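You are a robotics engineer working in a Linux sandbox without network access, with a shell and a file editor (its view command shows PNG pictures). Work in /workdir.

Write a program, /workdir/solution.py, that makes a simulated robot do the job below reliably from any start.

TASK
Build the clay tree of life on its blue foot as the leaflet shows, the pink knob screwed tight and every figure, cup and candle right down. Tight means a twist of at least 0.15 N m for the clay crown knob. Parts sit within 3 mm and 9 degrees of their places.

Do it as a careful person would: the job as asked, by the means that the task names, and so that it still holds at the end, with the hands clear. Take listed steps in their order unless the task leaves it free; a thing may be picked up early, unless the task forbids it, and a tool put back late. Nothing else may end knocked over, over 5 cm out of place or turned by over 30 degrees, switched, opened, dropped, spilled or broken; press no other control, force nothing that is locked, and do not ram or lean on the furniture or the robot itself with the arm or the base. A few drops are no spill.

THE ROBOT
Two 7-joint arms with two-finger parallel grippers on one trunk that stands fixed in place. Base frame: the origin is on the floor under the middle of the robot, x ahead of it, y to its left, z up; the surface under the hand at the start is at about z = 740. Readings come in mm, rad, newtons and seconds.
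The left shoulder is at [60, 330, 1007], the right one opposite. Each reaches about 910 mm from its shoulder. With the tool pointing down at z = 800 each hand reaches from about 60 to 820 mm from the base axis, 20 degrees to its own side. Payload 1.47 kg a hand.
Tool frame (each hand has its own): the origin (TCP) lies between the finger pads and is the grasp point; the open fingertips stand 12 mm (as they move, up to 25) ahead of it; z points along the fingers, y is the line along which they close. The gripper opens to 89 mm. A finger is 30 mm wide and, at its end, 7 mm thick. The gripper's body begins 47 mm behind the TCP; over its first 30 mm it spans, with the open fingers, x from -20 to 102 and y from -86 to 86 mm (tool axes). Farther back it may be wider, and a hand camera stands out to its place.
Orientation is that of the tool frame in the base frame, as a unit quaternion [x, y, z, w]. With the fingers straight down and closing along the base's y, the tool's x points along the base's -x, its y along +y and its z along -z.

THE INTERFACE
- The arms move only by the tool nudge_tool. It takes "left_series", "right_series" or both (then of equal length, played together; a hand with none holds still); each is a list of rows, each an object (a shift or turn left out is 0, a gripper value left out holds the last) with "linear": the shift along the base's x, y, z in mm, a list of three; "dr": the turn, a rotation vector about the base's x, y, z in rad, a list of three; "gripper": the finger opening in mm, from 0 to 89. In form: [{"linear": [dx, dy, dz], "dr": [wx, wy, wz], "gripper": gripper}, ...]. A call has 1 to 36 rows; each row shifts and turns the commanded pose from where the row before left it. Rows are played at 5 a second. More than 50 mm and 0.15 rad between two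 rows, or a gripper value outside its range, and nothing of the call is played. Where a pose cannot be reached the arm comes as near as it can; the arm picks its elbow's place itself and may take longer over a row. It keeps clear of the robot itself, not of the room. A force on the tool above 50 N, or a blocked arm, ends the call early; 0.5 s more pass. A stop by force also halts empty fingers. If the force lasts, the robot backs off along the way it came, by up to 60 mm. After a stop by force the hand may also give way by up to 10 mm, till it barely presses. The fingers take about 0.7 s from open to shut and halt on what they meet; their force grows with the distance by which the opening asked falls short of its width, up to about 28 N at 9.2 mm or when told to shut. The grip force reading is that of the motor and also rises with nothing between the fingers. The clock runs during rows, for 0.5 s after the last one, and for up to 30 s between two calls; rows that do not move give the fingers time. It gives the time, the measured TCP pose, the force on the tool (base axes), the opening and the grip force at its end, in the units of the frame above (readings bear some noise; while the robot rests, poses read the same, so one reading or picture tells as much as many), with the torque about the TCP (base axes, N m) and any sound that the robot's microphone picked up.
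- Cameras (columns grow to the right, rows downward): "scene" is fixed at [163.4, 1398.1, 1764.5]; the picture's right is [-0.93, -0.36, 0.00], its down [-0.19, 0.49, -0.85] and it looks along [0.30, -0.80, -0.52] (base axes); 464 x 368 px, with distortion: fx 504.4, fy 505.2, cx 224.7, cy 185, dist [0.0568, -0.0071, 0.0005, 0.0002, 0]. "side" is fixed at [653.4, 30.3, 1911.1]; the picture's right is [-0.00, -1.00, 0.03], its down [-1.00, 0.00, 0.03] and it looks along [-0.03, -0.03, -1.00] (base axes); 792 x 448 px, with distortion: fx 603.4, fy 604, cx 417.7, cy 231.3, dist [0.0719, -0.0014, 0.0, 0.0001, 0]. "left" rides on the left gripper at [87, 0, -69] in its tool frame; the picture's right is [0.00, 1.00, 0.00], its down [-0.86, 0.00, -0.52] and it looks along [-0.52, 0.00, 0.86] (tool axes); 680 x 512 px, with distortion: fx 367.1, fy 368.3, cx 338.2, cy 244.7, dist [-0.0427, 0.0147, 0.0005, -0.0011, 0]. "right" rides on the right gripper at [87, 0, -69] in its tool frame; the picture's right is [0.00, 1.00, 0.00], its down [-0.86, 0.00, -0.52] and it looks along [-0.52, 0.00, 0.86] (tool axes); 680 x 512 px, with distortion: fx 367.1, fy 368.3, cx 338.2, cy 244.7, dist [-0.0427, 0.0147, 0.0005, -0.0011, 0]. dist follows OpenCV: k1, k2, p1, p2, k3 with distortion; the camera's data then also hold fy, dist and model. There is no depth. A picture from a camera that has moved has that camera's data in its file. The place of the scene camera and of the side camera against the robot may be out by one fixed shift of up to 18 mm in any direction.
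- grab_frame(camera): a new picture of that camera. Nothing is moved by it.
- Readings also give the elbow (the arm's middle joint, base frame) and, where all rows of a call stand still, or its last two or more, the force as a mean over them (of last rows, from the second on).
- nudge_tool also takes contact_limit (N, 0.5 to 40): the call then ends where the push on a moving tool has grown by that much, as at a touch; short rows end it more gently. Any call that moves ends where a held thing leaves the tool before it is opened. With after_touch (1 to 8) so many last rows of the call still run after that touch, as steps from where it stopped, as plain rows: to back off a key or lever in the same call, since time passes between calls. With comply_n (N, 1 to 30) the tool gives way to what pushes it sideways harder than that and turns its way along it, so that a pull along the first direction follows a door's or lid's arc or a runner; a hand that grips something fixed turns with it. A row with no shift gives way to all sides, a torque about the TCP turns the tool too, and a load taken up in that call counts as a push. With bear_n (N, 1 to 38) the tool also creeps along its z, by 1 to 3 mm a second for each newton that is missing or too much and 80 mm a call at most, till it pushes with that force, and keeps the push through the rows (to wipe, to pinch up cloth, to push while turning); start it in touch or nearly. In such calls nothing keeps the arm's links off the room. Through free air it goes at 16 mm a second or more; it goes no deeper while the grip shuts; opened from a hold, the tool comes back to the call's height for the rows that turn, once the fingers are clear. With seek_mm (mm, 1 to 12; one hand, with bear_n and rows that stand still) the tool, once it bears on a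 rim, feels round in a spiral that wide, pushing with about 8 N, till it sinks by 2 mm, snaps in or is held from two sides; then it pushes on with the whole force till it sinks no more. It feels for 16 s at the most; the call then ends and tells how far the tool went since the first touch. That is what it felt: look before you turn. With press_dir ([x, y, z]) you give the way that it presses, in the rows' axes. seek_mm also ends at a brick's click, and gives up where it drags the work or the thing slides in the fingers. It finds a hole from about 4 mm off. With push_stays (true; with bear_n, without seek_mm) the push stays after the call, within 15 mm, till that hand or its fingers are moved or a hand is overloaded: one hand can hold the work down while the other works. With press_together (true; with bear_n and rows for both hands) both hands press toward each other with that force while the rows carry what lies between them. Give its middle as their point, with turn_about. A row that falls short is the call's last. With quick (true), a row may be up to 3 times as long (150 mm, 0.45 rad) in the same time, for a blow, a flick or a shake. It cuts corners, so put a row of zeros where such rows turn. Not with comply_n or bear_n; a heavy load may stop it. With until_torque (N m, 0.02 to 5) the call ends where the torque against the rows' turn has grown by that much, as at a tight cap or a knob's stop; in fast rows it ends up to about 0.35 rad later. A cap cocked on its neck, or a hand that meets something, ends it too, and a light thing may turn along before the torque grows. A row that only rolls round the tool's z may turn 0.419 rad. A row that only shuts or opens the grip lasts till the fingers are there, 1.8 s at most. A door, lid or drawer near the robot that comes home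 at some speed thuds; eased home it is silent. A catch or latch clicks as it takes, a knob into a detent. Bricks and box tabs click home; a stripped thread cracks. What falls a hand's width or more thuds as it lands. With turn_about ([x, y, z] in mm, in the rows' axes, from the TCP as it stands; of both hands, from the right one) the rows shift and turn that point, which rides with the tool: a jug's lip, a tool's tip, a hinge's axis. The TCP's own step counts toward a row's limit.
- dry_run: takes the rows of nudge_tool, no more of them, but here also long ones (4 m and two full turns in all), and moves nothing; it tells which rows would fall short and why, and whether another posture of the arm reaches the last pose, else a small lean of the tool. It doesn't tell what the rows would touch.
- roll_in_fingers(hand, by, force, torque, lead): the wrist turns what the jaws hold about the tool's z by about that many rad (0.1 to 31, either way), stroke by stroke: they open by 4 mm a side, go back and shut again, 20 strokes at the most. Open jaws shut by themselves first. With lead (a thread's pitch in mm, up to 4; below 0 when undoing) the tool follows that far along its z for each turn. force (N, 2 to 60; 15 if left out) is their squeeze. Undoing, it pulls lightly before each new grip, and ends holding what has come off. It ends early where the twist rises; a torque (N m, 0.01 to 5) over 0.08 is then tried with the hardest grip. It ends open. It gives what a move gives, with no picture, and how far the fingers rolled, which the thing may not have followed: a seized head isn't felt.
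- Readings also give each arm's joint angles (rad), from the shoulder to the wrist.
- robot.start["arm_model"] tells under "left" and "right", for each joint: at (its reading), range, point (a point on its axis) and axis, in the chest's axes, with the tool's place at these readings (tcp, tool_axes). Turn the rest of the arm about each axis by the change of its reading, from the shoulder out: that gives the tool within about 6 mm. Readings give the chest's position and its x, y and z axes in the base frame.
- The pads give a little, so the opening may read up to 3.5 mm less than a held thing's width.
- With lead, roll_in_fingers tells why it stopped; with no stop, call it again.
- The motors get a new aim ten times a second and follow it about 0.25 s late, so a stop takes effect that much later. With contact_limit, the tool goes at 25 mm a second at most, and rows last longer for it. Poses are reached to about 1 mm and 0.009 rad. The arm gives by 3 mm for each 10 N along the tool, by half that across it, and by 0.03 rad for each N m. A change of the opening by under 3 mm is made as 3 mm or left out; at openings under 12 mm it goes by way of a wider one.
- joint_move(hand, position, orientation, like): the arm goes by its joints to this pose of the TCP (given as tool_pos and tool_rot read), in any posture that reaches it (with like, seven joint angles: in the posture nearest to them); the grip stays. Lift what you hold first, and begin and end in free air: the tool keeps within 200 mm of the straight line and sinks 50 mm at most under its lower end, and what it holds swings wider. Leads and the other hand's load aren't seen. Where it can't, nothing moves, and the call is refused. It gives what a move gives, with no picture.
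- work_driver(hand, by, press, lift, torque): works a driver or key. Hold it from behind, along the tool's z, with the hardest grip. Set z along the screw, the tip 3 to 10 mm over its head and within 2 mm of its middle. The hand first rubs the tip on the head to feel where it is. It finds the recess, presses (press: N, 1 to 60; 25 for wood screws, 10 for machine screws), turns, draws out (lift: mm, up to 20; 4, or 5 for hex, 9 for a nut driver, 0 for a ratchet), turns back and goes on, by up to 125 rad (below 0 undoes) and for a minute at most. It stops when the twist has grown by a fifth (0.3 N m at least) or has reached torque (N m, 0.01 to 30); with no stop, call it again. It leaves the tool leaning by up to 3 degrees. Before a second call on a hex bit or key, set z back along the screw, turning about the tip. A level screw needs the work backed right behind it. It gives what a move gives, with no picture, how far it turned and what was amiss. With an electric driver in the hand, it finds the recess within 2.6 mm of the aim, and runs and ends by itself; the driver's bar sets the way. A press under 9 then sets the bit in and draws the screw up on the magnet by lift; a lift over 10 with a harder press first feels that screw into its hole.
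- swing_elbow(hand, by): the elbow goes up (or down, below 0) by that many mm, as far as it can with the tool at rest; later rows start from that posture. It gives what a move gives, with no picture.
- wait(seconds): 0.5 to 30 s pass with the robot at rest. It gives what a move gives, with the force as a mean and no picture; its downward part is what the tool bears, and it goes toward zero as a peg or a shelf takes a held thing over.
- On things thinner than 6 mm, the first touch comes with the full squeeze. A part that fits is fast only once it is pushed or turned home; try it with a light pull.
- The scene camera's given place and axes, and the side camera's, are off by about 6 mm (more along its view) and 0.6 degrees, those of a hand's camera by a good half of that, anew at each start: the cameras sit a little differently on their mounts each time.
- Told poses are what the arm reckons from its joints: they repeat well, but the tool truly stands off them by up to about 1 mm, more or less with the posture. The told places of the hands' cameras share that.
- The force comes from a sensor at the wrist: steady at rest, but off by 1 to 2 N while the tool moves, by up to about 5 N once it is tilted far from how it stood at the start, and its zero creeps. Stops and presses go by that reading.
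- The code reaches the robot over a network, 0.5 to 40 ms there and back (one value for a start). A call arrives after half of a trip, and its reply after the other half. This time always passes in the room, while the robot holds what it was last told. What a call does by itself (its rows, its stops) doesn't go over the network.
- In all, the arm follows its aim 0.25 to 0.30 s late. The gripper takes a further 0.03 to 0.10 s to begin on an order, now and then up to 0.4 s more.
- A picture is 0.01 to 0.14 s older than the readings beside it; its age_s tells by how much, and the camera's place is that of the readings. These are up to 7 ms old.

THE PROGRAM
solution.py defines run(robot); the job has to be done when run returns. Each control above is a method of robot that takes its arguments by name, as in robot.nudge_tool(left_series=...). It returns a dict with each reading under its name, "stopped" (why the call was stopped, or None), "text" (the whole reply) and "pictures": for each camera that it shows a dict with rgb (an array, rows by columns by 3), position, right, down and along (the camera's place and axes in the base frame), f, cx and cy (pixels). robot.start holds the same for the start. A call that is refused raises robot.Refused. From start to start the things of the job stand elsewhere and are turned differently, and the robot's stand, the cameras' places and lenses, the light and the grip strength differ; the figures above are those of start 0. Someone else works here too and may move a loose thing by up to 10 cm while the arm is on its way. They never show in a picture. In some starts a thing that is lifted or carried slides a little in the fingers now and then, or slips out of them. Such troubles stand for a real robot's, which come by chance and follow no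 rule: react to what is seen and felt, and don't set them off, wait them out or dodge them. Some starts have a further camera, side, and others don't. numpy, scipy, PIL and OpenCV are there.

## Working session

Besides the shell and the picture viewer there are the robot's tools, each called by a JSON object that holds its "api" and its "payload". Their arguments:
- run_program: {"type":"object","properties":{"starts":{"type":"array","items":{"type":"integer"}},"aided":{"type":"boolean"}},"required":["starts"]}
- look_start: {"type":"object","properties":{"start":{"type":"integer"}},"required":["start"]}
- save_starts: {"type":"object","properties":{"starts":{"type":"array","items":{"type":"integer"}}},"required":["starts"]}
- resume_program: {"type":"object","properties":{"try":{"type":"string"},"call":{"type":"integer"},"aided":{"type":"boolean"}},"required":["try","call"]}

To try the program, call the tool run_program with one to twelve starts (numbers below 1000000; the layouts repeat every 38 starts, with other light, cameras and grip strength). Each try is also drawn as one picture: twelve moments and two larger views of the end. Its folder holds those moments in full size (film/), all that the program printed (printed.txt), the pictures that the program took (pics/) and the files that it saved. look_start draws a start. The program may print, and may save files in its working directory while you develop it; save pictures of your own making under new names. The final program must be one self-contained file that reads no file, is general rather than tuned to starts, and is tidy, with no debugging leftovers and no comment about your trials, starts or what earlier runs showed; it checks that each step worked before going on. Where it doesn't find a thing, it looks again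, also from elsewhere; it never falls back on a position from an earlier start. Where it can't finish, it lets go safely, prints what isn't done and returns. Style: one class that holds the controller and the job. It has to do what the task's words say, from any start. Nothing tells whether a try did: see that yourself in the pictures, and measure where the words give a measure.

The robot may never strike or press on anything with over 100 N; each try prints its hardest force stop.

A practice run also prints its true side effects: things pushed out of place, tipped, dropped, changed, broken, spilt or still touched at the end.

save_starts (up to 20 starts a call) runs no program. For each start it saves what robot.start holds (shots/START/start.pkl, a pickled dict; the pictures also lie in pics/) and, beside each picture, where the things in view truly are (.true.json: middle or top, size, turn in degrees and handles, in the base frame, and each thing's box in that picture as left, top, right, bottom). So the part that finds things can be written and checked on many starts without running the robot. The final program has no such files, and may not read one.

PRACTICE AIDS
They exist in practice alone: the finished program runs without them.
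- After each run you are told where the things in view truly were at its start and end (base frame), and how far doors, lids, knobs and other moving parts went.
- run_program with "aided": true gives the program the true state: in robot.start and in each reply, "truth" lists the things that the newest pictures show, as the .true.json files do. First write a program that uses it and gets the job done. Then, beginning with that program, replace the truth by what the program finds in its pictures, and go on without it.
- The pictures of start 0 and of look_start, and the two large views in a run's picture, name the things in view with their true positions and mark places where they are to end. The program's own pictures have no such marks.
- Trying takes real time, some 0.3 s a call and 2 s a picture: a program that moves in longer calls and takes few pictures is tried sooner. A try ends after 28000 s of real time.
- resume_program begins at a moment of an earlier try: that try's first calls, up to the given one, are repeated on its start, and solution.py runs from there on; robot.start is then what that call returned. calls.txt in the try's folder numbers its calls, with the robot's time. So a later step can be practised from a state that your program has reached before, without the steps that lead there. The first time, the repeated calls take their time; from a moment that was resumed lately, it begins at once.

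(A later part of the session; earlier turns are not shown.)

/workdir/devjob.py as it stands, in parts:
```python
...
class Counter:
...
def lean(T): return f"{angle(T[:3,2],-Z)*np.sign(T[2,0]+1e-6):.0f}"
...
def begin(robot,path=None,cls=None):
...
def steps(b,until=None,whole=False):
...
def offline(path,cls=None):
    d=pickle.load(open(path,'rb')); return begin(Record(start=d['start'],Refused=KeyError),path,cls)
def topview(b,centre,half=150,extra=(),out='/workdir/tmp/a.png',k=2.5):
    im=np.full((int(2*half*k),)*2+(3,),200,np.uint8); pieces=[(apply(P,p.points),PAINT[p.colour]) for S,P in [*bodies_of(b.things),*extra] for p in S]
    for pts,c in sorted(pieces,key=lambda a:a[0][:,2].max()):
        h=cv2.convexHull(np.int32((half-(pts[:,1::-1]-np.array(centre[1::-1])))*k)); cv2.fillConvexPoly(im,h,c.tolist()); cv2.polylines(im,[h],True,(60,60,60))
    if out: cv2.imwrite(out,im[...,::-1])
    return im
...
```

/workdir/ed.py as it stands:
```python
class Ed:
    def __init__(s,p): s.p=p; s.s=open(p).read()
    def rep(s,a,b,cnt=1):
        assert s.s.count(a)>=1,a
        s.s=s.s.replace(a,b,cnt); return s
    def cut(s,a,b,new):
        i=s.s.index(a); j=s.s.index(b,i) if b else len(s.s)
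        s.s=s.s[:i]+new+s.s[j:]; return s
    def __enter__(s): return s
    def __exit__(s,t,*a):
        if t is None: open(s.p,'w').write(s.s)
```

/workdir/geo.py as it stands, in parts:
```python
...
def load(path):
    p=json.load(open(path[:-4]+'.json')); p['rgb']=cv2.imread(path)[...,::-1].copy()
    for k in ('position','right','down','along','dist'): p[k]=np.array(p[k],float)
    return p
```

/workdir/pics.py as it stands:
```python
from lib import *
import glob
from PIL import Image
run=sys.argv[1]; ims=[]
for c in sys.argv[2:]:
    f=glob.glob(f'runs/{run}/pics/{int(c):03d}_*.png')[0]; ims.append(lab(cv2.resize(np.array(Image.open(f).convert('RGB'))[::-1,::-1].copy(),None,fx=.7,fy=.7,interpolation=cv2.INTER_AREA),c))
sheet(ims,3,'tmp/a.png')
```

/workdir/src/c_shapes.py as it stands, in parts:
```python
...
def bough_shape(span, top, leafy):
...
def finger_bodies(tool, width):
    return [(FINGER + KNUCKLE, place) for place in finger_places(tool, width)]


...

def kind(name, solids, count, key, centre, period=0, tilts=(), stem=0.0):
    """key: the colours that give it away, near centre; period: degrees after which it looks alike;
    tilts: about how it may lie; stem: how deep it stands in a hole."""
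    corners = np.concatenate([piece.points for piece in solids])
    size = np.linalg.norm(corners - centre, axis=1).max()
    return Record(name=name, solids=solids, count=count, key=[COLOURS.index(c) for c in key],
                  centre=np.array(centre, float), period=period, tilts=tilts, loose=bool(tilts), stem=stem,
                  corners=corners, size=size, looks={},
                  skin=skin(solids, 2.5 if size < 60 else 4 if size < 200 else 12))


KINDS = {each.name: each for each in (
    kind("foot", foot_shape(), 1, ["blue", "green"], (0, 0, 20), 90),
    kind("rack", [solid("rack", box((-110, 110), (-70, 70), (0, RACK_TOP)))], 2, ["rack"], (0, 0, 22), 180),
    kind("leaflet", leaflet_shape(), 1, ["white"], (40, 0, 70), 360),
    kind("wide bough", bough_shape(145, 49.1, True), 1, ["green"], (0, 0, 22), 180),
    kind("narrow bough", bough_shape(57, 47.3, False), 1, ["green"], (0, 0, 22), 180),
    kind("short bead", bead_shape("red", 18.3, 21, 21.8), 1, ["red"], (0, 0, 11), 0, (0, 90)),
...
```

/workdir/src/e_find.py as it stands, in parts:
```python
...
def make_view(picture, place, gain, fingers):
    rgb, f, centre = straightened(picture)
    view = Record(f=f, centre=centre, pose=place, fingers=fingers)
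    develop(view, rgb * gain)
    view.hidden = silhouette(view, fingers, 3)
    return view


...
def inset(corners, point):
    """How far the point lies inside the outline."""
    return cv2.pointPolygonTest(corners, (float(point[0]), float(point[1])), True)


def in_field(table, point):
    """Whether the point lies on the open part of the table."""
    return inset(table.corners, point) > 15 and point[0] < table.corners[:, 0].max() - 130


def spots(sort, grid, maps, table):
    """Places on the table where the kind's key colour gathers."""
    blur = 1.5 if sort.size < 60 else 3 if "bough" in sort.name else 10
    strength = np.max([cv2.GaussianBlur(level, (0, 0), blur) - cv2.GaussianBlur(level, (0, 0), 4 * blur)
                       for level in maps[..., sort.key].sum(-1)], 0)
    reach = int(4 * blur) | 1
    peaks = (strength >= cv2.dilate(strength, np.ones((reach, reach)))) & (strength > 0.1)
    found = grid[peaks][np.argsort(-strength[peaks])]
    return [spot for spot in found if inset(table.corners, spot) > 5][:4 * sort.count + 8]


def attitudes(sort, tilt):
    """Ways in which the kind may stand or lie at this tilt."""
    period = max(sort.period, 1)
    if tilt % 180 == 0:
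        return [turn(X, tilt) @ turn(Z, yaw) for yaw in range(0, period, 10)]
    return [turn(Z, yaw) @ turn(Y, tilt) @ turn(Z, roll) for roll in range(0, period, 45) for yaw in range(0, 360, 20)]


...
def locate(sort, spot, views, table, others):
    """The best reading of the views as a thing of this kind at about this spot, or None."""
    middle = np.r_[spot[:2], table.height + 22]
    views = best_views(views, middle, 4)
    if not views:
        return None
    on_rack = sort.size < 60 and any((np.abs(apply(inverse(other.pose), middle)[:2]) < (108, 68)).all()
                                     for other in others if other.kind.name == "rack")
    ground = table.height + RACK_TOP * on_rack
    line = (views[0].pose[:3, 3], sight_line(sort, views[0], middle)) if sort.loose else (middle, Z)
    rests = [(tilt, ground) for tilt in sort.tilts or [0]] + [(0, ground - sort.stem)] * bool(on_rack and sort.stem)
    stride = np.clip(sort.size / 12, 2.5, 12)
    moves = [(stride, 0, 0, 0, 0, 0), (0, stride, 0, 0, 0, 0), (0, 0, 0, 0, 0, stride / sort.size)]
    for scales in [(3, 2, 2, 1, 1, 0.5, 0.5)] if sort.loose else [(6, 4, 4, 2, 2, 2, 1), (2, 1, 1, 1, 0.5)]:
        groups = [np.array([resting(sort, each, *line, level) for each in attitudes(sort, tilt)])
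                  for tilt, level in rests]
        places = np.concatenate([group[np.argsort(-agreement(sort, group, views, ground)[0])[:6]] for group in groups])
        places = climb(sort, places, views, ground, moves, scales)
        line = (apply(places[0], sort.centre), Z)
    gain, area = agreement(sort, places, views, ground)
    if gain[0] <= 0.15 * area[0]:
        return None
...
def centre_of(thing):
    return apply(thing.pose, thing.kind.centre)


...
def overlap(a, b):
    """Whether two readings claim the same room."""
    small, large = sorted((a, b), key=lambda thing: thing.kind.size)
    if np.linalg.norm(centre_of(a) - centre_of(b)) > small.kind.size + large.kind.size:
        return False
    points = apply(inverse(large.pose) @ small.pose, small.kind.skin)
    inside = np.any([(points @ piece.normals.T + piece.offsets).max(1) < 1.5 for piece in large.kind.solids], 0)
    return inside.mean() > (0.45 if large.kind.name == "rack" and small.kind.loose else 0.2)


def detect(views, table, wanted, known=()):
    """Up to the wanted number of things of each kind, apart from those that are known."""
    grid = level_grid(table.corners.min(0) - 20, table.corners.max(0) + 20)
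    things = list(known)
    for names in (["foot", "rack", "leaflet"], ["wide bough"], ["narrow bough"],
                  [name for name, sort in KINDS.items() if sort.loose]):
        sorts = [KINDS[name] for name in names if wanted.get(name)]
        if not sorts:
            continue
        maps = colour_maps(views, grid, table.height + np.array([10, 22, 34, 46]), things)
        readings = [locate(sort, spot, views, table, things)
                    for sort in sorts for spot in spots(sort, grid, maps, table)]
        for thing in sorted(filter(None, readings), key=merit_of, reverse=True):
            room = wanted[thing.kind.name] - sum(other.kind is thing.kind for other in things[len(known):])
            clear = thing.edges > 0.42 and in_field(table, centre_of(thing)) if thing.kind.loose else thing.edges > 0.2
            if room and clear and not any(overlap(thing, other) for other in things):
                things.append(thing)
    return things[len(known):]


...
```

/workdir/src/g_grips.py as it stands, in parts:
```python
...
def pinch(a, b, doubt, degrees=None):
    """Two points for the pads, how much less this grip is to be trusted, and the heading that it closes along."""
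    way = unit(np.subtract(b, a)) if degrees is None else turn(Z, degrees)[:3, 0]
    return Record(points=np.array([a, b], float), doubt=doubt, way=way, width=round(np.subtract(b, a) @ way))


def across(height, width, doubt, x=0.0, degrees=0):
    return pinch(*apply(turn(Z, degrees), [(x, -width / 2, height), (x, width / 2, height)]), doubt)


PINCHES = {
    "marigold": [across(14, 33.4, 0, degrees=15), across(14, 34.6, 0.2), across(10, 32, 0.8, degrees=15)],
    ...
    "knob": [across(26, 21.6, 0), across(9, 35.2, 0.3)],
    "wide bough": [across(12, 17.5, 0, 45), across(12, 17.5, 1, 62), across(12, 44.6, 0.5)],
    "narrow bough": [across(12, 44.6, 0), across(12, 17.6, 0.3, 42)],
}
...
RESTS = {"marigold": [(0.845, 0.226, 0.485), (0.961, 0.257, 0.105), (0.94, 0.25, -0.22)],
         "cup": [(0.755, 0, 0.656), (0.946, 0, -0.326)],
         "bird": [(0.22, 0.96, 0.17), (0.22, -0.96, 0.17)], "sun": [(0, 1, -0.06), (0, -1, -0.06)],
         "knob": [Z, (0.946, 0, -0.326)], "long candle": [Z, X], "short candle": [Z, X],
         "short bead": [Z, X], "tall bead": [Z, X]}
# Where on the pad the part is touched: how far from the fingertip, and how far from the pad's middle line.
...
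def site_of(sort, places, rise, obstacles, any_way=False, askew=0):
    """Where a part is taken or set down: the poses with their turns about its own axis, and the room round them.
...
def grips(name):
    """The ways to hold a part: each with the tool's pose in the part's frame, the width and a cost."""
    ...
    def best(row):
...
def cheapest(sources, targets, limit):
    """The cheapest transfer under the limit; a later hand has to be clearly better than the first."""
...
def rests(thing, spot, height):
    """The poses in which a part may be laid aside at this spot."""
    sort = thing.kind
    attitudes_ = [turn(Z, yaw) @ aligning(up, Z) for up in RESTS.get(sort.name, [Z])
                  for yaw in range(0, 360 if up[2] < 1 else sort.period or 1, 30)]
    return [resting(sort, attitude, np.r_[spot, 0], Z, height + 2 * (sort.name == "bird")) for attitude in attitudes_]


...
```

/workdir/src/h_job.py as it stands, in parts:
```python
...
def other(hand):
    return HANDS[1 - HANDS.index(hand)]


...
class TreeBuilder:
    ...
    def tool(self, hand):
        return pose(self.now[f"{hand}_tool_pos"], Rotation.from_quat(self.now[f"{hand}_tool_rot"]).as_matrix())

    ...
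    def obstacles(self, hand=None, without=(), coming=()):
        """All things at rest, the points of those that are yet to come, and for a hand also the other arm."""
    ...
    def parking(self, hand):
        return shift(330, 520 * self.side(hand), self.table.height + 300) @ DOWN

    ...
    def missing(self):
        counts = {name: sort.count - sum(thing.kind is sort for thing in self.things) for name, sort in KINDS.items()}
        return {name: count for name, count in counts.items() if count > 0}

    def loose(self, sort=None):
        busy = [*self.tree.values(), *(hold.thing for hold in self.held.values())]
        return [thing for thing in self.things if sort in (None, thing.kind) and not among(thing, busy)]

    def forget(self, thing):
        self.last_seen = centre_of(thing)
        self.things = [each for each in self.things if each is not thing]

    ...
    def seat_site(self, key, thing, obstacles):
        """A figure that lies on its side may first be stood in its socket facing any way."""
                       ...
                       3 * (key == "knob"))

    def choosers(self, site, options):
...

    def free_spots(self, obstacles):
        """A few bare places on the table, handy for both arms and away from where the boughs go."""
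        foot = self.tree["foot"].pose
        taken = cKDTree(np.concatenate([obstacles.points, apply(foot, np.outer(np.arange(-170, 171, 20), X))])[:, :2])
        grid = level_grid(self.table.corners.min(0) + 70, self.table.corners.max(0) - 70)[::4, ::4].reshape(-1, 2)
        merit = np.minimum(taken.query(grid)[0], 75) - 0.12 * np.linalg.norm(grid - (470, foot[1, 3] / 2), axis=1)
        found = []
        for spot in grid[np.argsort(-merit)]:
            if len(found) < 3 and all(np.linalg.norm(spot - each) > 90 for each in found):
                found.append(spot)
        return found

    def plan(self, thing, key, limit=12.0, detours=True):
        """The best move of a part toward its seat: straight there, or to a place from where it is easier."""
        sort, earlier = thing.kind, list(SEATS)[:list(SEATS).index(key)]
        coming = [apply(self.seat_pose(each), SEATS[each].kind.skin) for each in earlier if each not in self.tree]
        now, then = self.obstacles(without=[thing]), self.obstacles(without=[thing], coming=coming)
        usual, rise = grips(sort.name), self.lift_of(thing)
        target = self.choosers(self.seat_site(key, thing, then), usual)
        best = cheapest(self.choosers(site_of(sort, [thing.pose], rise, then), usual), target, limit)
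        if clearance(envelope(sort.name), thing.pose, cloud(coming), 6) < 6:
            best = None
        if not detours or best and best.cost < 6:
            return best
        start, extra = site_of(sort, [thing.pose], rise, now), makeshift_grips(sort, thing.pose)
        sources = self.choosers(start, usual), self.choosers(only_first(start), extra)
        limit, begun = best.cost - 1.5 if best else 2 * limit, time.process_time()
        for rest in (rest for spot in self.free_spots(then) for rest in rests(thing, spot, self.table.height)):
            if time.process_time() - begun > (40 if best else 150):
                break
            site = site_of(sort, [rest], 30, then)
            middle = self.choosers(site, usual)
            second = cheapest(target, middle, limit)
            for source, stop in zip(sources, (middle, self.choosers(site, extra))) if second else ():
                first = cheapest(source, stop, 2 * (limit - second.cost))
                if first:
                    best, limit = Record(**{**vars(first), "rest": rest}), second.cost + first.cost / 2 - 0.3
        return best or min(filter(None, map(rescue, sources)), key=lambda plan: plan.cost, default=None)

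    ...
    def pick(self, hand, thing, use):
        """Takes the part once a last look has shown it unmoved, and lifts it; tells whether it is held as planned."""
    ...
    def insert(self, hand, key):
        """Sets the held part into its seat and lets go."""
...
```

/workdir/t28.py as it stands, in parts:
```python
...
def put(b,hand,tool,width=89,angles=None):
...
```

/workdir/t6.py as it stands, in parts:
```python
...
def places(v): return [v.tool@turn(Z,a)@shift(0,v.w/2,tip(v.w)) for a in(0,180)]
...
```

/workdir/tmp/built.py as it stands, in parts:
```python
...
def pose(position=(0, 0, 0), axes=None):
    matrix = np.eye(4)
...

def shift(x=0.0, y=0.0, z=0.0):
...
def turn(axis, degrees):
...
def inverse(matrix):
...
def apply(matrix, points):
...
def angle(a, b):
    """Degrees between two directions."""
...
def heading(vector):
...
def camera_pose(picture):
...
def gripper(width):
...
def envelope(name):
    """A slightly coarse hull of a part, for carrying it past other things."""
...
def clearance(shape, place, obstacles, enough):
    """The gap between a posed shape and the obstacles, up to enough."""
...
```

View /workdir/tmp/a.png

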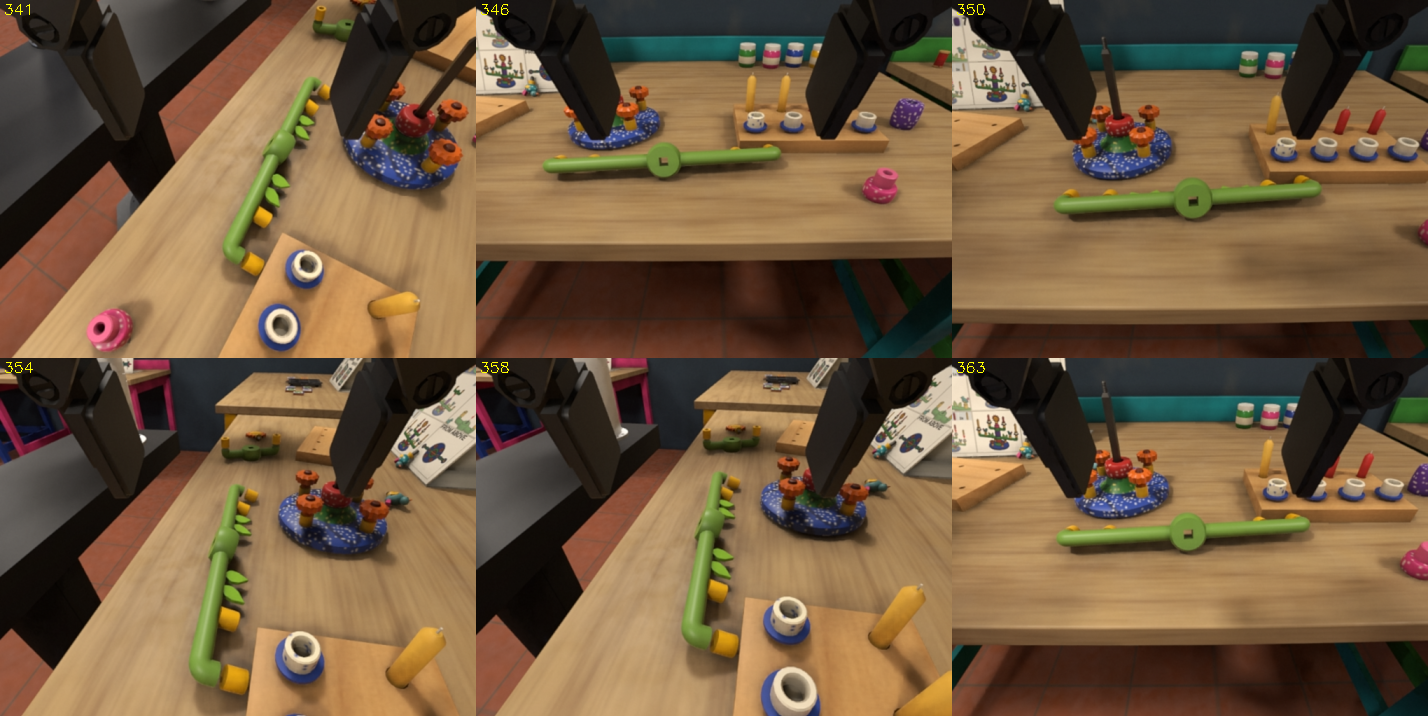

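```bash
cd /workdir && rm -rf tmp/src_bak3 && cp -r src tmp/src_bak3 && python3 - <<'E'
from ed import Ed
with Ed('src/c_shapes.py') as e:
    e.rep("period=0, tilts=(), stem=0.0):","period=0, tilts=(0,), stem=0.0):")
    e.rep("loose=bool(tilts), stem=stem,","small=size < 60, stem=stem,")
    e.rep("""bough_shape(145, 49.1, True), 1, ["green"], (0, 0, 22), 180),""","""bough_shape(145, 49.1, True), 1, ["green"], (0, 0, 22), 180, (0, 112, 180)),""")
    e.rep("""bough_shape(57, 47.3, False), 1, ["green"], (0, 0, 22), 180),""","""bough_shape(57, 47.3, False), 1, ["green"], (0, 0, 22), 180, (0, 112, 180)),""")
with Ed('src/e_find.py') as e:
    e.rep('''    return inset(table.corners, point) > 15 and point[0] < table.corners[:, 0].max() - 130''','''    return inset(table.corners, point) > -12 and point[0] < table.corners[:, 0].max() - 130''')
    e.rep('''    blur = 1.5 if sort.size < 60 else''','''    blur = 1.5 if sort.small else''')
    e.rep('''    return [spot for spot in found if inset(table.corners, spot) > 5][:4 * sort.count + 8]''',
          '''    return [spot for spot in found if in_field(table, spot) or sort.name == "leaflet"][:4 * sort.count + 8]''')
    e.rep('''    if tilt % 180 == 0:
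        return [turn(X, tilt) @ turn(Z, yaw) for yaw in range(0, period, 10)]
''','''    if tilt % 180 == 0 or not sort.small:
        return [turn(Z, yaw) @ turn(X, tilt) for yaw in range(0, 360 if tilt % 180 else period, 10)]
''')
    e.rep('''    on_rack = sort.size < 60 and any((np.abs(apply(inverse(other.pose), middle)[:2]) < (108, 68)).all()
                                     for other''','''    on_rack = sort.small and any((np.abs(apply(inverse(other.pose), middle)[:2]) < (108, 68)).all()
                                 for other''')
    e.rep("middle)) if sort.loose else (middle, Z)","middle)) if sort.small else (middle, Z)")
    e.rep("for tilt in sort.tilts or [0]]","for tilt in sort.tilts]")
    e.rep("0.5, 0.5)] if sort.loose else","0.5, 0.5)] if sort.small else")
    e.rep('and small.kind.loose else 0.2)','and small.kind.small else 0.2)')
    e.rep("in KINDS.items() if sort.loose]):","in KINDS.items() if sort.small]):")
    e.rep('''            clear = thing.edges > 0.42 and in_field(table, centre_of(thing)) if thing.kind.loose else thing.edges > 0.2
            if room and clear and not''','''            if room and credible(thing, table) and not''')
    e.rep('''def detect(views''','''def credible(thing, table):
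    """Whether a reading is clear enough for the place where it lies."""
    middle = centre_of(thing)
    if len(thing.kind.tilts) == 1:
        return thing.edges > 0.2 and inset(table.corners, middle) > 0
    return in_field(table, middle) and thing.edges > (0.42 if inset(table.corners, middle) > 15 else 0.55)


def detect(views''')
with Ed('src/g_grips.py') as e:
    e.rep('''PINCHES = {''','''def lengthwise(x, height, doubt):
    """A pinch on one of a bough's sockets, by which the bough can be rolled upright."""
    return pinch((x - 8.85, 0, height), (x + 8.85, 0, height), doubt)


PINCHES = {''')
    e.rep('''across(12, 17.5, 1, 62), across(12, 44.6, 0.5)],''','''across(12, 17.5, 1, 62), across(12, 44.6, 0.5),
                   lengthwise(145, 37, 6), lengthwise(95, 30, 6)],''')
    e.rep('''across(12, 17.6, 0.3, 42)],''','''across(12, 17.6, 0.3, 42), lengthwise(57, 36, 5)],''')
    e.rep('''         "short bead": [Z, X], "tall bead": [Z, X]}''','''         "short bead": [Z, X], "tall bead": [Z, X],
         "wide bough": [Z, (0, 0.927, -0.375)], "narrow bough": [Z, (0, 0.927, -0.375)]}''')
    e.rep("for up in RESTS.get(sort.name, [Z])","for up in RESTS[sort.name]")
E
grep -n "rests(\|free_spots(" src/*.py; cat t8.py
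```

```text
src/g_grips.py:250:def rests(thing, spot, height):
src/h_job.py:403:    def free_spots(self, obstacles):
src/h_job.py:430:        for rest in (rest for spot in self.free_spots(then) for rest in rests(thing, spot, self.table.height)):
src/h_job.py:656:        hold, bare = self.held[hand], self.free_spots(self.obstacles())
src/h_job.py:657:        good = [rest for spot in bare for rest in rests(hold.thing, spot, self.table.height)]
from lib import *
import time,ba
from truth import truth
NM={'short trunk bead':'short bead','tall trunk bead':'tall bead','wide clay bough':'wide bough','narrow clay bough':'narrow bough','clay marigold':'marigold','clay candle cup':'cup'}
MID={'short bead':11,'tall bead':22,'wide bough':25,'narrow bough':24,'marigold':6,'cup':5.5,'long candle':37.5,'short candle':27.5}
def fm(m): return f"{m[:3,3].round(2)} {(rotation_between(np.eye(4),m)*200).round(2)}"
def survey(s,verbose=False):
    S=pickle.load(open(f'runs/006_start{s}/shots.pkl','rb')); V={}; M={}
    for h in HANDS:
        P=[p for p in S if p['cam']==h]; gain=np.median([wood_gain(np.float32(p['rgb'])) for p in P],0)
        V[h]=[make_view(p,camera_pose(p),gain,finger_bodies(pose(*p['tool']),p['width'])) for p in P]
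        M[h]=calibrate(V[h][-2:],[],(22,14,8,4,3,2,2))[0]
        for v in V[h]: v.pose=v.pose@M[h]; v.hidden=silhouette(v,v.fingers,3)
    A=V['left']+V['right']
    table=Record(height=740.,corners=table_outline(A,740))
    T=detect(A,table,{k:KINDS[k].count for k in('foot','rack','wide bough','narrow bough')})
    for h in HANDS:
        m,dz=calibrate(V[h],T,(4,3,2,2))
        if verbose: print(s,h,fm(M[h]),'->',fm(M[h]@m),round(dz,2))
        for v in V[h]: v.pose=v.pose@m
    return S,A
if __name__=='__main__':
  ims=[]
  for s in map(int,sys.argv[1:]):
    t=time.time(); S,V=survey(s); table=Record(height=740.,corners=table_outline(V,740))
    T=detect(V,table,{k:v.count for k,v in KINDS.items()}); print(s,'time',round(time.time()-t),len(T),'missing',[k for k,v in KINDS.items() if sum(t.kind is v for t in T)<v.count])
    tr=truth(s); line=''
    for th in T:
        n=th.kind.name; e=''; tilt=angle(th.pose[:3,2],Z)
        c=[x for x in tr if NM.get(x['name'],x['name'])==n]; bad=th.edges<0.6 or th.colour<0.3
        if c:
            mid=apply(th.pose,[0,0,MID[n]]); x=min(c,key=lambda x:np.linalg.norm(mid-x['centre'])); e=f"{(mid-x['centre']).round(1)} tilt {x['tilt']}"
            bad|=np.linalg.norm(mid-x['centre'])>3 or abs(tilt-x['tilt'])>8
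        if bad: print(f"   {n:13s}{th.pose[:3,3].round(0)} t{tilt:.0f} e{th.edges:.2f} c{th.colour:.2f} g{th.gain:.0f}",e)
        if bad or n in('leaflet',): ims.append(lab(overlay((best_views(V,centre_of(th),1) or V)[0],bodies_of([th]),size=250),f'{s} {tilt:.0f}'))
    pickle.dump([(th.kind.name,th.pose) for th in T],open(f'tmp/det{s}.pkl','wb'))
  sheet(ims,6,f'tmp/a{sys.argv[1]}.png')
```

```bash
cd /workdir && python3 - <<'E'
from ed import Ed
with Ed('src/h_job.py') as e:
    e.rep("def free_spots(self, obstacles):","def free_spots(self, obstacles, count=3):")
    e.rep("if len(found) < 3 and all(","if len(found) < count and all(")
    e.rep('''    def plan(self, thing, key''','''    def places_aside(self, thing, obstacles):
        """The poses in which a part fits on the bare places."""
        sort = thing.kind
        return [rest for spot in self.free_spots(obstacles, 3 if sort.small else 7)
                for rest in rests(sort, spot, self.table.height)
                if sort.small or clearance(envelope(sort.name), shift(z=9) @ rest, obstacles, 14) > 13]

    def plan(self, thing, key''')
    e.rep("for rest in (rest for spot in self.free_spots(then) for rest in rests(thing, spot, self.table.height)):","for rest in self.places_aside(thing, then):")
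    e.rep('''        hold, bare = self.held[hand], self.free_spots(self.obstacles())
        good = [rest for spot in bare for rest in rests(hold.thing, spot, self.table.height)]
        ways = [(self.lay_aside, [hold.origin]), (self.lay_aside, good)] * neatly
        ways += [(self.let_down, spot, yaw) for yaw in (0, 60, -60, 120, -120) for spot in bare]
''','''        hold, obstacles = self.held[hand], self.obstacles()
        bare, good = self.free_spots(obstacles), self.places_aside(hold.thing, obstacles)
        ways = [(self.lay_aside, places) for places in ([hold.origin], good) if neatly and places]
        ways += [(self.let_down, spot, yaw) for yaw in (0, 60, -60, 120, -120) for spot in bare]
''')
with Ed('src/g_grips.py') as e:
    e.rep('''def rests(thing, spot, height):
    """The poses in which a part may be laid aside at this spot."""
    sort = thing.kind
''','''def rests(sort, spot, height):
    """The poses in which a part of this kind may be laid aside at this spot."""
''')
E
cat > t41.py <<'E'
from t28 import *
import json
from PIL import Image
def views_of(b,run,nums):
    V=[]
    for c in nums:
        n=glob.glob(f'runs/{run}/pics/{c:03d}_*.json')[0]; hand=n.split('_')[-1][:-5]
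        j=json.load(open(n)); j['rgb']=np.array(Image.open(n[:-4]+'png').convert('RGB')); C=camera_pose(j)
        s0=b.start0; j0=json.load(open(f'runs/{run}/pics/000_{hand}.json')); T0=pose(s0[hand+'_tool_pos'],Rotation.from_quat(s0[hand+'_tool_rot']).as_matrix())
        V.append(make_view(j,C@b.mounts[hand],b.gains[hand],finger_bodies(C@inverse(camera_pose(j0))@T0,88.7)))
    return V
if __name__=='__main__':
    b=offline('runs/025_start86/state307.pkl'); b.forget(b.loose(KINDS['wide bough'])[0])
    for nums in ((341,346),(350,354),(358,363)):
        V=views_of(b,'025_start86',nums); t0=time.time(); F=detect(V,b.table,b.missing(),b.things)
        print([(f.kind.name,f.pose[:3,3],round(angle(f.pose[:3,2],Z),1),round(f.edges,2),round(f.colour,2)) for f in F],time.time()-t0)
    b.things+=F; t=F[0]
    for h in HANDS: put(b,h,b.parking(h))
    t0=time.time(); p=b.plan(t,'wide bough'); print(time.time()-t0, p and p.pick.grip.tool[:3,3])
    if p and p.rest is not None: topview(b,centre_of(t),260,[(t.kind.solids,p.rest),(gripper(30).solids[:4],p.pick.tool),(gripper(30).solids[:4],p.place.tool)],k=1.5)
E
time python3 t41.py
```

```text
  forget wide bough [430.6 -54.4 739.8]
[('wide bough', array([402.3, -57.6, 768.2]), 113.5, np.float64(0.89), np.float64(0.84))] 1.7507381439208984
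[('wide bough', array([402.2, -57.1, 768.1]), 113.1, np.float64(0.87), np.float64(0.88))] 1.2347545623779297
[('wide bough', array([402.4, -57. , 767.9]), 113.4, np.float64(0.9), np.float64(0.82))] 0.9738509654998779
 plan left w27 pick -30/10 o82 place -30/10 c6.2 REST [423.7  16.2 766.5] t112
6.0075647830963135 [ 6.  34.7  2.1]
real	0m11.209s
user	0m14.029s
sys	0m0.072s
```

```bash
cd /workdir && cat > t42.py <<'E'
from t41 import *
b=offline('runs/025_start86/state307.pkl'); b.forget(b.loose(KINDS['wide bough'])[0])
V=views_of(b,'025_start86',(350,354)); F=detect(V,b.table,b.missing(),b.things); b.things+=F; t=F[0]; sort=t.kind
for h in HANDS: put(b,h,b.parking(h))
G=[g for g in grips('wide bough') if g.cost>5.9 and abs(g.tool[0,1])>.9]; print(len(G),collections.Counter((round(g.tool[0,3]),round(np.degrees(np.arctan2(g.tool[1,2],-g.tool[2,2])))) for g in G))
ob=b.obstacles(without=[t]); src=b.choosers(site_of(sort,[t.pose],30,ob),G)
for h in HANDS: print(h,sorted({(round(G[r].tool[0,3]),round(np.degrees(np.arctan2(G[r].tool[1,2],-G[r].tool[2,2]))),round(G[r].cost+src[h].best(r).cost,1)) for r in range(len(G)) if np.isfinite(src[h].bounds[r]) and src[h].best(r)},key=lambda x:x[2])[:40])
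R=b.places_aside(t,ob); print(len(R),[(r[:2,3].round().tolist(),round(heading(r[:3,0]))) for r in R if r[2,2]>.9])
for r in R:
    if r[2,2]>.9:
        p=cheapest(src,b.choosers(site_of(sort,[r],30,ob),G),40); print(p and (p.hand,round(p.cost,1),lean(p.pick.tool),lean(p.place.tool),p.pick.gap,p.place.gap))
p=cheapest(src,b.choosers(b.seat_site('wide bough',t,ob),G),40); print('direct',p and (p.hand,round(p.cost,1),lean(p.pick.tool),lean(p.place.tool),p.pick.gap,p.place.gap))
E
time python3 t42.py
```

```text
  forget wide bough [430.6 -54.4 739.8]
812 Counter({(145, 0): 48, (145, -10): 44, (145, 30): 42, (145, 20): 42, (145, 10): 42, (145, -20): 42, (145, -30): 40, (145, 40): 34, (145, -40): 34, (145, 50): 28, (145, -50): 26, (145, 70): 22, (145, 60): 22, (145, -60): 22, (145, -70): 22, (145, 110): 20, (145, 100): 20, (145, 90): 20, (145, 80): 20, (145, -80): 20, (145, -90): 20, (145, -100): 20, (145, -110): 20, (145, 120): 18, (145, -120): 18, (145, 130): 14, (145, -130): 14, (145, 140): 6, (145, -140): 6, (95, 110): 6, (95, -110): 6, (95, 120): 4, (95, 100): 4, (95, 90): 4, (95, 30): 4, (95, 20): 4, (95, 10): 4, (95, 0): 4, (95, -10): 4, (95, -20): 4, (95, -30): 4, (95, -90): 4, (95, -100): 4, (95, -120): 4, (95, -130): 2})
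left [(145, -120, np.float64(6.3)), (145, -120, np.float64(6.4)), (145, -110, np.float64(6.5)), (145, -120, np.float64(6.7)), (145, -110, np.float64(6.7)), (145, -110, np.float64(6.8)), (145, -130, np.float64(6.8)), (145, -120, np.float64(6.8)), (145, -120, np.float64(6.9)), (145, -130, np.float64(6.9)), (145, -130, np.float64(7.0)), (145, -130, np.float64(7.1)), (145, -110, np.float64(7.1)), (145, -130, np.float64(7.2)), (145, -120, np.float64(7.2)), (145, -120, np.float64(7.3)), (145, -110, np.float64(7.3)), (145, -130, np.float64(7.3)), (145, -110, np.float64(7.4)), (145, -130, np.float64(7.4)), (145, -120, np.float64(7.4)), (145, -120, np.float64(7.7)), (145, -120, np.float64(7.8)), (145, -130, np.float64(7.8)), (145, -110, np.float64(7.9)), (145, -120, np.float64(8.0)), (145, -110, np.float64(8.1)), (145, -130, np.float64(8.1)), (145, -140, np.float64(8.2)), (145, -140, np.float64(8.3)), (95, -110, np.float64(8.4)), (145, -130, np.float64(8.4)), (145, -110, np.float64(8.5)), (145, -120, np.float64(8.5)), (95, -120, np.float64(8.5)), (145, -110, np.float64(8.7)), (145, -140, np.float64(8.7)), (145, -140, np.float64(8.8)), (95, -120, np.float64(8.8)), (145, -100, np.float64(8.9))]
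right [(145, -120, np.float64(6.3)), (145, -120, np.float64(6.4)), (145, -110, np.float64(6.5)), (145, -120, np.float64(6.6)), (145, -120, np.float64(6.7)), (145, -110, np.float64(6.7)), (145, -110, np.float64(6.8)), (145, -130, np.float64(6.8)), (145, -110, np.float64(6.9)), (145, -130, np.float64(6.9)), (145, -120, np.float64(7.0)), (145, -130, np.float64(7.0)), (145, -130, np.float64(7.1)), (145, -110, np.float64(7.1)), (145, -110, np.float64(7.2)), (145, -120, np.float64(7.3)), (145, -110, np.float64(7.3)), (145, -130, np.float64(7.4)), (145, -120, np.float64(7.4)), (145, -120, np.float64(7.5)), (145, -130, np.float64(7.6)), (145, -110, np.float64(7.7)), (145, -120, np.float64(7.7)), (145, -110, np.float64(7.9)), (145, -120, np.float64(8.0)), (145, -110, np.float64(8.1)), (145, -130, np.float64(8.1)), (145, -140, np.float64(8.2)), (145, -110, np.float64(8.3)), (145, -130, np.float64(8.3)), (145, -120, np.float64(8.3)), (145, -110, np.float64(8.5)), (95, -110, np.float64(8.5)), (95, -120, np.float64(8.5)), (145, -140, np.float64(8.7)), (145, -100, np.float64(8.9)), (95, -120, np.float64(8.9)), (95, -110, np.float64(9.0)), (145, -120, np.float64(9.0)), (145, -110, np.float64(9.0))]
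32 [([406.0, 6.0], 90), ([406.0, 6.0], 120), ([406.0, 102.0], 30), ([406.0, 102.0], 60), ([454.0, -74.0], 0), ([470.0, 182.0], 0), ([374.0, -122.0], 0), ([374.0, -122.0], 30), ([374.0, -122.0], 60), ([374.0, -122.0], 90), ([646.0, -74.0], 0), ([694.0, 6.0], 30), ([694.0, 6.0], 60)]
None
None
None
None
None
None
None
None
None
None
None
None
None
direct None
real	0m5.054s
user	0m7.341s
sys	0m0.076s
```

```bash
cd /workdir && sed -n '306,308p' runs/025_start86/calls.txt; cat > solution.py <<'E'
import sys; sys.path.insert(0,'/workdir')
from devjob import *
def run(robot):
    steps(begin(robot,'/workdir/runs/025_start86/state307.pkl'),until='tall bead')
E
```

```text
306 439.0 s wait
307 439.0 s grab_frame
308 440.3 s dry_run
```

{"api": "resume_program", "payload": {"try": "025_start86", "call": 307}}

```text
start 86: the program ran to its end; ended at 794 s after 250 calls; force stops 0; side effects: none; picture: runs/026_start86/film.png
truly, at the start (base frame, mm): short trunk bead middle [517.0, -93.0, 751.0], turned 113.0 degrees; wide clay bough middle [369.0, -56.0, 765.0], turned -80.0 degrees; tall trunk bead middle [558.0, -456.0, 762.0], turned -153.0 degrees; narrow clay bough middle [402.0, 284.0, 764.0], turned 22.0 degrees; clay marigold middle [766.0, 75.0, 759.0], turned -179.0 degrees; clay candle cup middle [499.0, -183.0, 767.0], turned -90.0 degrees; long candle middle [571.0, -183.0, 783.0], turned -90.0 degrees; clay marigold middle [620.0, 204.0, 759.0], turned -64.0 degrees; clay candle cup middle [499.0, -239.0, 767.0], turned -90.0 degrees; long candle middle [571.0, -239.0, 783.0], turned -90.0 degrees; clay marigold middle [478.0, 555.0, 759.0], turned -75.0 degrees; clay candle cup middle [499.0, -295.0, 767.0], turned -90.0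 degrees; short candle middle [571.0, -295.0, 773.0], turned -90.0 degrees; clay marigold middle [464.0, 377.0, 759.0], turned -174.0 degrees; clay candle cup middle [500.0, -351.0, 767.0], turned -90.0 degrees; short candle middle [572.0, -351.0, 773.0], turned -90.0 degrees
truly, at the end (base frame, mm): short trunk bead middle [551.0, 49.0, 787.0], turned -126.0 degrees; wide clay bough middle [551.0, 50.0, 823.0], turned 90.0 degrees; tall trunk bead middle [558.0, -456.0, 762.0], turned -153.0 degrees; narrow clay bough middle [402.0, 284.0, 764.0], turned 22.0 degrees; clay marigold middle [511.0, 11.0, 782.0], turned -150.0 degrees; clay candle cup middle [499.0, -183.0, 767.0], turned -90.0 degrees; long candle middle [572.0, -183.0, 783.0], turned -90.0 degrees; clay marigold middle [512.0, 89.0, 782.0], turned -149.0 degrees; clay candle cup middle [499.0, -239.0, 767.0], turned -90.0 degrees; long candle middle [572.0, -239.0, 783.0], turned -90.0 degrees; clay marigold middle [590.0, 88.0, 782.0], turned 119.0 degrees; clay candle cup middle [500.0, -295.0, 767.0], turned -90.0 degrees; short candle middle [572.0, -295.0, 773.0], turned -90.0 degrees; clay marigold middle [589.0, 11.0, 782.0], turned -91.0 degrees; clay candle cup middle [500.0, -351.0, 767.0], turned -90.0 degrees; short candle middle [572.0, -351.0, 773.0], turned -90.0 degrees
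```

```bash
cd /workdir && ./L | grep -v settled | cut -c1-200
```

```text
/workdir/runs/026_start86
== m120 call 307 t439 cpu2 wall0 wide bough
 plan right w25 pick 0/9 o47 place 0/10 c0.7 
 plan right w14 pick 0/10 o26 place 0/10 c0.0 
 choose right [430.6 -54.4 739.8] tilt 0
 examine d [-8.2 -1.1 -2.7] rot113 e0.88 c0.89 n2
 plan right w27 pick -30/10 o82 place -30/10 c5.6 REST [426.4   6.  766.5] t112
  shut to 26.8 F [-1.2 -0.3  2.5]
 lifted w 25.6
  hold n1 d [ 0.1  2.4 -0. ] r [-6.5 -1.1  6.1] e0.71 c0.71 False
  lower left 0.9 off [-0.4 -1. ] 1:[-1.4 -0.7  4.4]
== m157 call 336 t491 cpu11 wall56 wide bough
 plan right w25 pick 0/9 o47 place 0/10 c0.7 
 plan right w14 pick 0/10 o26 place 0/10 c0.0 
 choose right [426.    5.2 767.4] tilt 112
 examine d [-0.6 -1.3  0.1] rot2 e0.84 c0.93 n2
 plan left w18 pick 64/6 o30 place -50/6 c11.5 REST [ 374.  -122.   739.8] t0
  shut to 18.0 F [-0.9  0.2  0.2]
  hold n1 d [0. 0. 0.] r [0. 0. 0.] e0.01 c-0.85 False
  lower left -1.1 off [0.4 0. ] 4:[ 1.   0.3 -0.2] 2:[0.6 0.4 0.7] 1:[0.9 0.2 1.1] -1:[0.1 0.3 3.4]
== m166 call 368 t544 cpu19 wall130 wide bough
 plan left w25 pick 0/9 o47 place 0/9 c1.4 
 plan left w14 pick 20/8 o26 place 20/10 c0.5 
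 choose left [ 374.7 -121.8  738.3] tilt 0
  forget wide bough [ 374.7 -121.8  738.3]
PRINT wide bough: the wide bough is no longer where it was
== m169 call 377 t558 cpu21 wall144 wide bough
 plan left w25 pick 0/9 o47 place 0/9 c1.4 
 plan left w14 pick 20/8 o26 place 20/10 c0.5 
 choose left [484.8 122.1 739.8] tilt 0
 examine d [-2.  -1.6  0.6] rot0 e0.89 c0.81 n2
 plan left w17 pick 0/9 o29 place -0/5 c1.2 
  shut to 18.0 F [-0.6 -0.7  0.1]
  hold n1 d [-0.1 -0.1 -0.1] r [-0.3  0.2  0.2] e0.81 c0.90 True
  hold n1 d [ 0.1 -0.1  0.4] r [ 0.  0. -0.] e0.81 c0.90 True
  lower left -0.7 off [1.  0.4] 34:[1.9 0.7 0.6] -1:[0.  0.5 1. ] -1:[-1.3  1.6  4.8]
 seated wide bough d [-0.3 -0.3 -0.4] rot0.8 e0.77 c0.77 a1937 
== m169 call 431 t619 cpu24 wall233 left bird
 choose left [658.3 139.3 746.7] tilt 78
 examine d [ 1.3 -0.3  1. ] rot3 e0.71 c0.57 n2
 plan left w40 pick -1/3 o47 place 79/8 c6.1 
  shut to 35.6 F [-0.1  0.1 -0.3]
  hold n1 d [ 2.2 -2.5  2.4] r [-0.8 21.4  0.3] e0.54 c0.59 False
  hold n1 d [-0.1 -0.1 -0.1] r [0.1 0.6 0. ] e0.58 c0.53 True
  hold n2 d [-2.2  0.2  2. ] r [-0.1 -0.8 -0.5] e0.55 c0.31 False
  lower left -2.5 off [0.3 0.4] 10:[0.2 0.5 0.6] 8:[-0.1  0.8  0.6] -0:[-0.2  0.3  0.5] -2:[-0.2  0.3  0.6] -2:[-0.7  0.3  3.3]
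 seated left bird d [-0.4  0.5  1.4] rot0.6 e0.76 c0.68 a539 
== m195 call 478 t682 cpu31 wall314 right bird
 choose left [737.5 297.  766.9] tilt 136
 examine d [ 1.7 -0.1  1.3] rot1 e0.82 c0.70 n2
 plan left w15 pick 50/1 o48 place -10/10 c10.7 REST [403.7 -12.6 750.8] t80
  shut to 14.8 F [-0.3  0.1 -0.6]
  hold n1 d [0.5 0.3 0.6] r [-0.4  1.2 -1.2] e0.72 c0.36 True
  lower left -2.8 off [-0.3 -0.1] -3:[-0.2  0.5  0.4] -3:[-1.   1.5  4.4]
== m195 call 510 t733 cpu40 wall370 right bird
 choose left [403.5 -12.7 748. ] tilt 80
 examine d [ 0.4  0.5 -0. ] rot0 e0.72 c0.61 n2
 plan left w40 pick 60/6 o52 place -20/10 c5.6 
  shut to 35.6 F [-0.3 -0.1 -0.4]
  hold n1 d [0.9 2.1 0.8] r [ 3.1 -0.4  0. ] e0.70 c0.53 True
  hold n1 d [0.1 0.  0.1] r [-0.4  0.5 -1.1] e0.62 c0.47 False
  hold n2 d [-0.6  0.5  0.6] r [0.8 0.7 1.5] e0.56 c0.52 False
  lower left -2.3 off [0.6 0.2] 10:[ 0.1 -0.6  0.1] -2:[-0.1  0.3  1.6] -2:[-0.3  0.3  3.4]
 seated right bird d [-0.4 -0.3 -0.6] rot0.5 e0.72 c0.69 a724 
== m195 call 557 t794 cpu43 wall453 STOP before tall bead
```

```bash
cd /workdir && ls runs/026_start86/pics | grep png | head -22 | tr '\n' ' '; python3 pics.py 026_start86 $(ls runs/026_start86/pics | grep png | grep -v ^000 | awk -F_ '{print $1}' | sed -n '4,12p')
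```

```text
347_right.png 351_right.png 355_right.png 361_right.png 369_right.png 382_right.png 386_right.png 394_left.png 402_left.png 417_left.png 421_left.png 425_left.png 429_left.png 434_left.png 443_left.png 447_left.png 477_left.png 482_left.png 486_left.png 492_left.png 500_left.png 504_left.png 
```

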